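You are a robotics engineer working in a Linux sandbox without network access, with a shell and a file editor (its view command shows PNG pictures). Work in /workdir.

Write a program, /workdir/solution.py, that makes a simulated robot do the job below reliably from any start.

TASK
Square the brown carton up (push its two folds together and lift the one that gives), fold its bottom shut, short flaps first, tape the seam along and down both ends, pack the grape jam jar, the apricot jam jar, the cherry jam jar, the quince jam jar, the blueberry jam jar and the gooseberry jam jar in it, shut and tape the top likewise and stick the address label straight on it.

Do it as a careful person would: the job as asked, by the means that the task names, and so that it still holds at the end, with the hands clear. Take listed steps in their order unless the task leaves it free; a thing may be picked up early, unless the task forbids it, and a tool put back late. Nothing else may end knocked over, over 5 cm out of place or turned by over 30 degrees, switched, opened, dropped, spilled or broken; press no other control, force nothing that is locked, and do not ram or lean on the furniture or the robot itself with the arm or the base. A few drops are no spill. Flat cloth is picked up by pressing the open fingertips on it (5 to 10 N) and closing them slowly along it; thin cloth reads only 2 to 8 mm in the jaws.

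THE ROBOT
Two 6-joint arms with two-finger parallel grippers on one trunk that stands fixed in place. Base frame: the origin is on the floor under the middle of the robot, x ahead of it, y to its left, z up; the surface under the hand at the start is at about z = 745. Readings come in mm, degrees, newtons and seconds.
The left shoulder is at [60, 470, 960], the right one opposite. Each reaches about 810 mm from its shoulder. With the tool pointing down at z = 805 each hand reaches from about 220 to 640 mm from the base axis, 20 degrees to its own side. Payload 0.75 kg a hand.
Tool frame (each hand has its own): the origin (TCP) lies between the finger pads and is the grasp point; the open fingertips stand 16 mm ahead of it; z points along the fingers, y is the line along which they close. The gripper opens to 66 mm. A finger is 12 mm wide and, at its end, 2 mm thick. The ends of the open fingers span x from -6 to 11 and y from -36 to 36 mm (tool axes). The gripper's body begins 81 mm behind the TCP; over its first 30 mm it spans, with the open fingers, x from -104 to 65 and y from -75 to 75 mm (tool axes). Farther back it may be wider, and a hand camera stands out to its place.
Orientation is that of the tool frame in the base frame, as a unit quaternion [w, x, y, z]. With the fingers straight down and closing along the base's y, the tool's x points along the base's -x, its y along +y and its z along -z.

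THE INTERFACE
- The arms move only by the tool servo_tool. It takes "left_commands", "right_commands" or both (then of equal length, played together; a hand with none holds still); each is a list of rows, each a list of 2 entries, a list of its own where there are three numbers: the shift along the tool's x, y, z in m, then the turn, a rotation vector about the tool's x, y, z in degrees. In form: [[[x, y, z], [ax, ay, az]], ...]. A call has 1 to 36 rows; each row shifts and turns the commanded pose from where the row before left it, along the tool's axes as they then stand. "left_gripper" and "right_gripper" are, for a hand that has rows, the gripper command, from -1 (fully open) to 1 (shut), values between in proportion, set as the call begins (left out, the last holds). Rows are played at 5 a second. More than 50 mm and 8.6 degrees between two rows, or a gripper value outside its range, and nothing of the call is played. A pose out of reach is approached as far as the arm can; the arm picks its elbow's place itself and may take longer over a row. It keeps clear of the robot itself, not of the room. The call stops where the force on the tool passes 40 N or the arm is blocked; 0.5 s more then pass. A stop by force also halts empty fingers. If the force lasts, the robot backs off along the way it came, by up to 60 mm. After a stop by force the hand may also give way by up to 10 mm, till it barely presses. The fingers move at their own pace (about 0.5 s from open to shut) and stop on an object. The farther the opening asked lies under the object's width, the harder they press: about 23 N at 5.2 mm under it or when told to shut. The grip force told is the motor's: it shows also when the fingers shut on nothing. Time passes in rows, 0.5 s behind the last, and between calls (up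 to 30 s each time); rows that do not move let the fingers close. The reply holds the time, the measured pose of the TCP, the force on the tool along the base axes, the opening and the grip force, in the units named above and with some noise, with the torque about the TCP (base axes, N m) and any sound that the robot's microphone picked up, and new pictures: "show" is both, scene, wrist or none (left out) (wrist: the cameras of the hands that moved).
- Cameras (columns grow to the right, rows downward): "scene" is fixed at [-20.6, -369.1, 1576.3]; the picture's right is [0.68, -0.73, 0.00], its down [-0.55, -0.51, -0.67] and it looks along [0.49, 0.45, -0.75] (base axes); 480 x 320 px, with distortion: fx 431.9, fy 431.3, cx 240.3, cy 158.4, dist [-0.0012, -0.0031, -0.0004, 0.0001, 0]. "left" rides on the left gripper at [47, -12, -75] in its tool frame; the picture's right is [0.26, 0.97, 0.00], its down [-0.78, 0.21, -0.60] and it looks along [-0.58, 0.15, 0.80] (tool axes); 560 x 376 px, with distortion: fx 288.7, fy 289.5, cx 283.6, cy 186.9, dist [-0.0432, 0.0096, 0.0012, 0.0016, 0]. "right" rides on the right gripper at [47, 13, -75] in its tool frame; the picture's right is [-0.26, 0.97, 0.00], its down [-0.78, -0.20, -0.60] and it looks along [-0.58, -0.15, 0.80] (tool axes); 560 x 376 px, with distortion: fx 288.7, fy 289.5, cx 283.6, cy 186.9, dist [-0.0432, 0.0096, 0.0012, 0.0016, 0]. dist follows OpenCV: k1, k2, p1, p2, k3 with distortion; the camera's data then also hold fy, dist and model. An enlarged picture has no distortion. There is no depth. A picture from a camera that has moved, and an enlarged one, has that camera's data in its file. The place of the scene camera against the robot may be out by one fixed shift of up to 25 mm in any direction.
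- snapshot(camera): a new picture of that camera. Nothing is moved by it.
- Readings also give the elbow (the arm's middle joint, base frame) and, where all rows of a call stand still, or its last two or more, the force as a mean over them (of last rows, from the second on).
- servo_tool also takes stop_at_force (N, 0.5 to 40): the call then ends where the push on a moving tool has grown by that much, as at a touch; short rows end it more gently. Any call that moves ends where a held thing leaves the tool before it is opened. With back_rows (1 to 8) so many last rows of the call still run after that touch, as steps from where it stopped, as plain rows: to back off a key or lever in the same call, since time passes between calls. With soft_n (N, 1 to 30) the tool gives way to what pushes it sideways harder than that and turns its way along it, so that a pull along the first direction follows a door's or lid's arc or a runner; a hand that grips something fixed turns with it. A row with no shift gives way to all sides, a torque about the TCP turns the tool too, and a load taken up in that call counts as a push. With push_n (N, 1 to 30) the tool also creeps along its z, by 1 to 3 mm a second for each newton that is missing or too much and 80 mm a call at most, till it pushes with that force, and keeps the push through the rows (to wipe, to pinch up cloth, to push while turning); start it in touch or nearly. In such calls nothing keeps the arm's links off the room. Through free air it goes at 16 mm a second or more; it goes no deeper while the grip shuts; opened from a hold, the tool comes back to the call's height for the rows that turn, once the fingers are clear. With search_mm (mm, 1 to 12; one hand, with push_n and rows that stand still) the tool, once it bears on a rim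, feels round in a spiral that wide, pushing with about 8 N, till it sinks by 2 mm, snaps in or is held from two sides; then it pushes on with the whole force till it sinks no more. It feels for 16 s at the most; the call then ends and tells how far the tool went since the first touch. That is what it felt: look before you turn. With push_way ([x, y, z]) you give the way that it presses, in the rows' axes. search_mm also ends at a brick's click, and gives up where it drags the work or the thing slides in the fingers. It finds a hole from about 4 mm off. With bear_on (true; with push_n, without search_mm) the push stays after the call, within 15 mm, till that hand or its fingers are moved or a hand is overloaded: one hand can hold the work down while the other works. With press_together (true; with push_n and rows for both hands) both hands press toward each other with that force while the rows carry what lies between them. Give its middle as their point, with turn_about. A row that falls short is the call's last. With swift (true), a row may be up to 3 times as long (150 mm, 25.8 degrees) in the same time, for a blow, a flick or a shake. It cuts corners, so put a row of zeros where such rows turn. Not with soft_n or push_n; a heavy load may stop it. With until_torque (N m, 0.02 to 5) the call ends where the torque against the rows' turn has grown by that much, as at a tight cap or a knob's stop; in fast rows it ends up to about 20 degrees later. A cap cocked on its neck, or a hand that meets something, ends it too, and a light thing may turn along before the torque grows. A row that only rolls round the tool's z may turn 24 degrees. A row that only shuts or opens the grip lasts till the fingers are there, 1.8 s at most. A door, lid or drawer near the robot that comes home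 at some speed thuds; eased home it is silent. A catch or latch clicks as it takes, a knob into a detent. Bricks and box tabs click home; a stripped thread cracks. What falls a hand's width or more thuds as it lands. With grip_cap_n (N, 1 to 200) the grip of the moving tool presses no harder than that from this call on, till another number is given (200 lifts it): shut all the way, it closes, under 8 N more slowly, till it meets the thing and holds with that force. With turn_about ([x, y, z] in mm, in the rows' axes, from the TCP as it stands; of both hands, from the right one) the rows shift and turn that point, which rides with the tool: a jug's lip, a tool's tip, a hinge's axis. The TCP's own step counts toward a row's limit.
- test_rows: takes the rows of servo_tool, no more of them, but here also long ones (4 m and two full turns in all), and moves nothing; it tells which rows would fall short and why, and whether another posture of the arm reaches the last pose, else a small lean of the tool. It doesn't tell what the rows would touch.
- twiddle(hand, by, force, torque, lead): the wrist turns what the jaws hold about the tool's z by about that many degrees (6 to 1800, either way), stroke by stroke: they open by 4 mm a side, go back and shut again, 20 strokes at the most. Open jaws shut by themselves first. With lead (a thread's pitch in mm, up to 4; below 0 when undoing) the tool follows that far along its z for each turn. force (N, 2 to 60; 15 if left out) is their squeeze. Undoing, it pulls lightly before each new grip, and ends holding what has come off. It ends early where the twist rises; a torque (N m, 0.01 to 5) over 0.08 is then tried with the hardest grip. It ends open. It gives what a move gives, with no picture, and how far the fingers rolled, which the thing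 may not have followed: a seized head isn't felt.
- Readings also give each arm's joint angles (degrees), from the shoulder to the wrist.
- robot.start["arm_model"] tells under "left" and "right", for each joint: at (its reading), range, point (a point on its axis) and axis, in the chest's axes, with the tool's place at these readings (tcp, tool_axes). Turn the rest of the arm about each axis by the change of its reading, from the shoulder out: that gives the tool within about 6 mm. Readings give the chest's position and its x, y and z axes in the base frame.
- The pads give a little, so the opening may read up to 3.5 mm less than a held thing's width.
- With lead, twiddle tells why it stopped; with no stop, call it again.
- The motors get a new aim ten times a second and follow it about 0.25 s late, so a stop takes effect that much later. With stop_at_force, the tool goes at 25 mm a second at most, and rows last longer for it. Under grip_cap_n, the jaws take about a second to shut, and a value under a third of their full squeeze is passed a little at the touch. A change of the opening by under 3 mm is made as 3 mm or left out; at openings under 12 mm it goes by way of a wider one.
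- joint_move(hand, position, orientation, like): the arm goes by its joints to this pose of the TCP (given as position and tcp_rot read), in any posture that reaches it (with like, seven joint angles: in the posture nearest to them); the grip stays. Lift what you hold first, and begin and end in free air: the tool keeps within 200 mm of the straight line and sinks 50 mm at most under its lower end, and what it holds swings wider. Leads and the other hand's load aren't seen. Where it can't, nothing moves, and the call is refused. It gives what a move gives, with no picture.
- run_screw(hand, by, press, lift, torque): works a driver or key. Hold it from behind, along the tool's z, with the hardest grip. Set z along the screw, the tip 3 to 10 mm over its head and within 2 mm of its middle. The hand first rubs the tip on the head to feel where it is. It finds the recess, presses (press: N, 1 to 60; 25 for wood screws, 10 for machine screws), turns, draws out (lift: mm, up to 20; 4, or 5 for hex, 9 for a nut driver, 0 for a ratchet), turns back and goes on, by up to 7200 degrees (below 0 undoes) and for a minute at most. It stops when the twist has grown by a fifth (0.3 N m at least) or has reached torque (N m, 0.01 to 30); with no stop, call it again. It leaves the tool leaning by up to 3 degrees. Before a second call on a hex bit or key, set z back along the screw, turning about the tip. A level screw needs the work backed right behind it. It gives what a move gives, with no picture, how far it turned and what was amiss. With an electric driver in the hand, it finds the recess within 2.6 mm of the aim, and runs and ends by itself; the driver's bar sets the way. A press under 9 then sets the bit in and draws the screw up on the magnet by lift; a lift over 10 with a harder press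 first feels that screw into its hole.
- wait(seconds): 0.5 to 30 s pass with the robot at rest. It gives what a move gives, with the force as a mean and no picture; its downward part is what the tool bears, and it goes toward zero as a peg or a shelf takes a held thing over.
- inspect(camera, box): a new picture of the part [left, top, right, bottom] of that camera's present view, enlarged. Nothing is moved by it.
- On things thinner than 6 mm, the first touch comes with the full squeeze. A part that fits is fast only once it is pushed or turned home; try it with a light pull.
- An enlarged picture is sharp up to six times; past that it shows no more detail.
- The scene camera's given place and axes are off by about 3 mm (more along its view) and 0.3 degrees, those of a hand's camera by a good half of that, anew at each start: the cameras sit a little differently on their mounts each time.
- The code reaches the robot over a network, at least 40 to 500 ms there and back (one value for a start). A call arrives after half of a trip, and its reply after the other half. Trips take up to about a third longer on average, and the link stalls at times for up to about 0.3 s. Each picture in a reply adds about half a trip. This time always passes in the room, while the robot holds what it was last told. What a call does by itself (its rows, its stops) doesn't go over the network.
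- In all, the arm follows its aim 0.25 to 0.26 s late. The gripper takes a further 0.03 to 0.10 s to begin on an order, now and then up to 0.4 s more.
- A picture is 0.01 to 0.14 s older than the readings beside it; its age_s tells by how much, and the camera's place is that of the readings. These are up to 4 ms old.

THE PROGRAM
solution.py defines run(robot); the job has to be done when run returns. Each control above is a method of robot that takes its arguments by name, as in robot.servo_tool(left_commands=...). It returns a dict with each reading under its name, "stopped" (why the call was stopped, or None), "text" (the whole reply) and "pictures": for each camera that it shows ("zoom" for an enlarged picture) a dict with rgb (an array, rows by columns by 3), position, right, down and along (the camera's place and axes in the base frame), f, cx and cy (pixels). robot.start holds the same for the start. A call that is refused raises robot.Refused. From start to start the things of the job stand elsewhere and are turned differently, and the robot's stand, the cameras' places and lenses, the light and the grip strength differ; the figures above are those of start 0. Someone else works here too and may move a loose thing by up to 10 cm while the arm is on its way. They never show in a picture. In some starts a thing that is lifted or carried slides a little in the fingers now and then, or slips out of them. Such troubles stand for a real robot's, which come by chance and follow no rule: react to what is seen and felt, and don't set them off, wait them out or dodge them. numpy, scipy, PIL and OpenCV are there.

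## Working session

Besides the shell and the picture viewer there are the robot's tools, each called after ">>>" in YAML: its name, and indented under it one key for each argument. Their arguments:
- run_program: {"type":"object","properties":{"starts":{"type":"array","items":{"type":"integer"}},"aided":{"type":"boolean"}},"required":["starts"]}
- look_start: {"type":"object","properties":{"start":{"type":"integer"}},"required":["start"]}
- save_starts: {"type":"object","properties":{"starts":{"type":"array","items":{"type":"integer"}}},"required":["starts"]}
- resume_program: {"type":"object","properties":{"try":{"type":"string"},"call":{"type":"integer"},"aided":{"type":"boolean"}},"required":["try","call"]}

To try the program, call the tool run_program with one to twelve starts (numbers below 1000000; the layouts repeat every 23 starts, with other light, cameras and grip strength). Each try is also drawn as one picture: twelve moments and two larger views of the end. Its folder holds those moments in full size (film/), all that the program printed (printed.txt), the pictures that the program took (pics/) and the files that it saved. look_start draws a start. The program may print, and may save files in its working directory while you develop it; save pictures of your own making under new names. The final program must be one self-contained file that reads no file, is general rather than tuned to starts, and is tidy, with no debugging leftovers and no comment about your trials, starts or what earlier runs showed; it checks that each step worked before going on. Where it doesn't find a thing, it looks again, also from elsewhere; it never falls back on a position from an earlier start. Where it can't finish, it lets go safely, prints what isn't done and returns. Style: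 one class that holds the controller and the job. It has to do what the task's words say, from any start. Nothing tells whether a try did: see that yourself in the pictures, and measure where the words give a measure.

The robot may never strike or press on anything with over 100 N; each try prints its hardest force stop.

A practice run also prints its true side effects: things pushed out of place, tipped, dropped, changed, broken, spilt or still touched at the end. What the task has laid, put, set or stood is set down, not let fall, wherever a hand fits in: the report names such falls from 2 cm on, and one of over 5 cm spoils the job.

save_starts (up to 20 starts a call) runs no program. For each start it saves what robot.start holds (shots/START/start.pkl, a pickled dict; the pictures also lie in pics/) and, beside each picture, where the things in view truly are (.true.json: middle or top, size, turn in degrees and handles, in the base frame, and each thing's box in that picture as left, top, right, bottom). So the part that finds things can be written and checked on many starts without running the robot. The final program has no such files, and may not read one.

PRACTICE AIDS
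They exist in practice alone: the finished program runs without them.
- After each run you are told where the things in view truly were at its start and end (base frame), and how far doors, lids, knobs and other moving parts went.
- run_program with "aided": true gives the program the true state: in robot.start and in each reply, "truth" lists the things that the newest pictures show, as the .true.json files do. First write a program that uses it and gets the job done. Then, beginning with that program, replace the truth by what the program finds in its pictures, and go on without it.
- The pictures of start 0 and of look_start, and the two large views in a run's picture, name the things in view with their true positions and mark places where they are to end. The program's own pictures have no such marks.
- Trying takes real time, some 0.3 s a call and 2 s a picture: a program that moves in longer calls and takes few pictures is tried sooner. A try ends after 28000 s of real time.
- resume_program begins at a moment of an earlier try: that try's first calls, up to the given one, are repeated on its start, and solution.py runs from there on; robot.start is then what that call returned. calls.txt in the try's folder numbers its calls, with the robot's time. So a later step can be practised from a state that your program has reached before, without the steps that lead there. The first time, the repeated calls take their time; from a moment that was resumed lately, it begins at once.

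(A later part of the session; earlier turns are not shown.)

View /workdir/v/m.png

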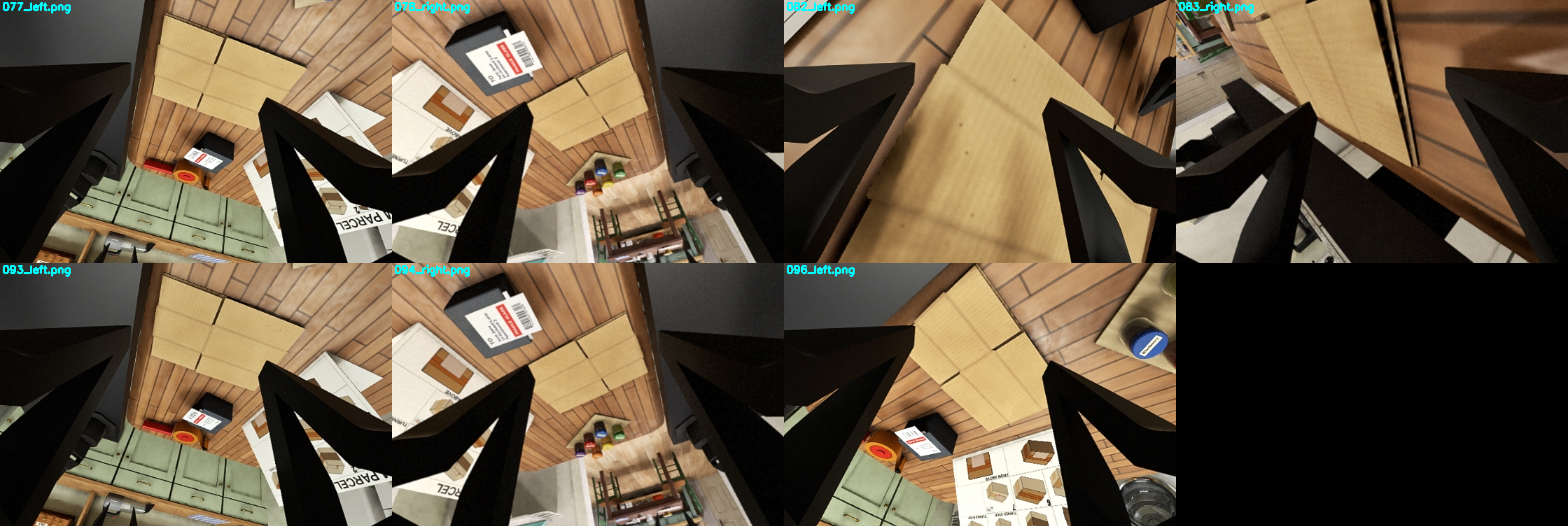

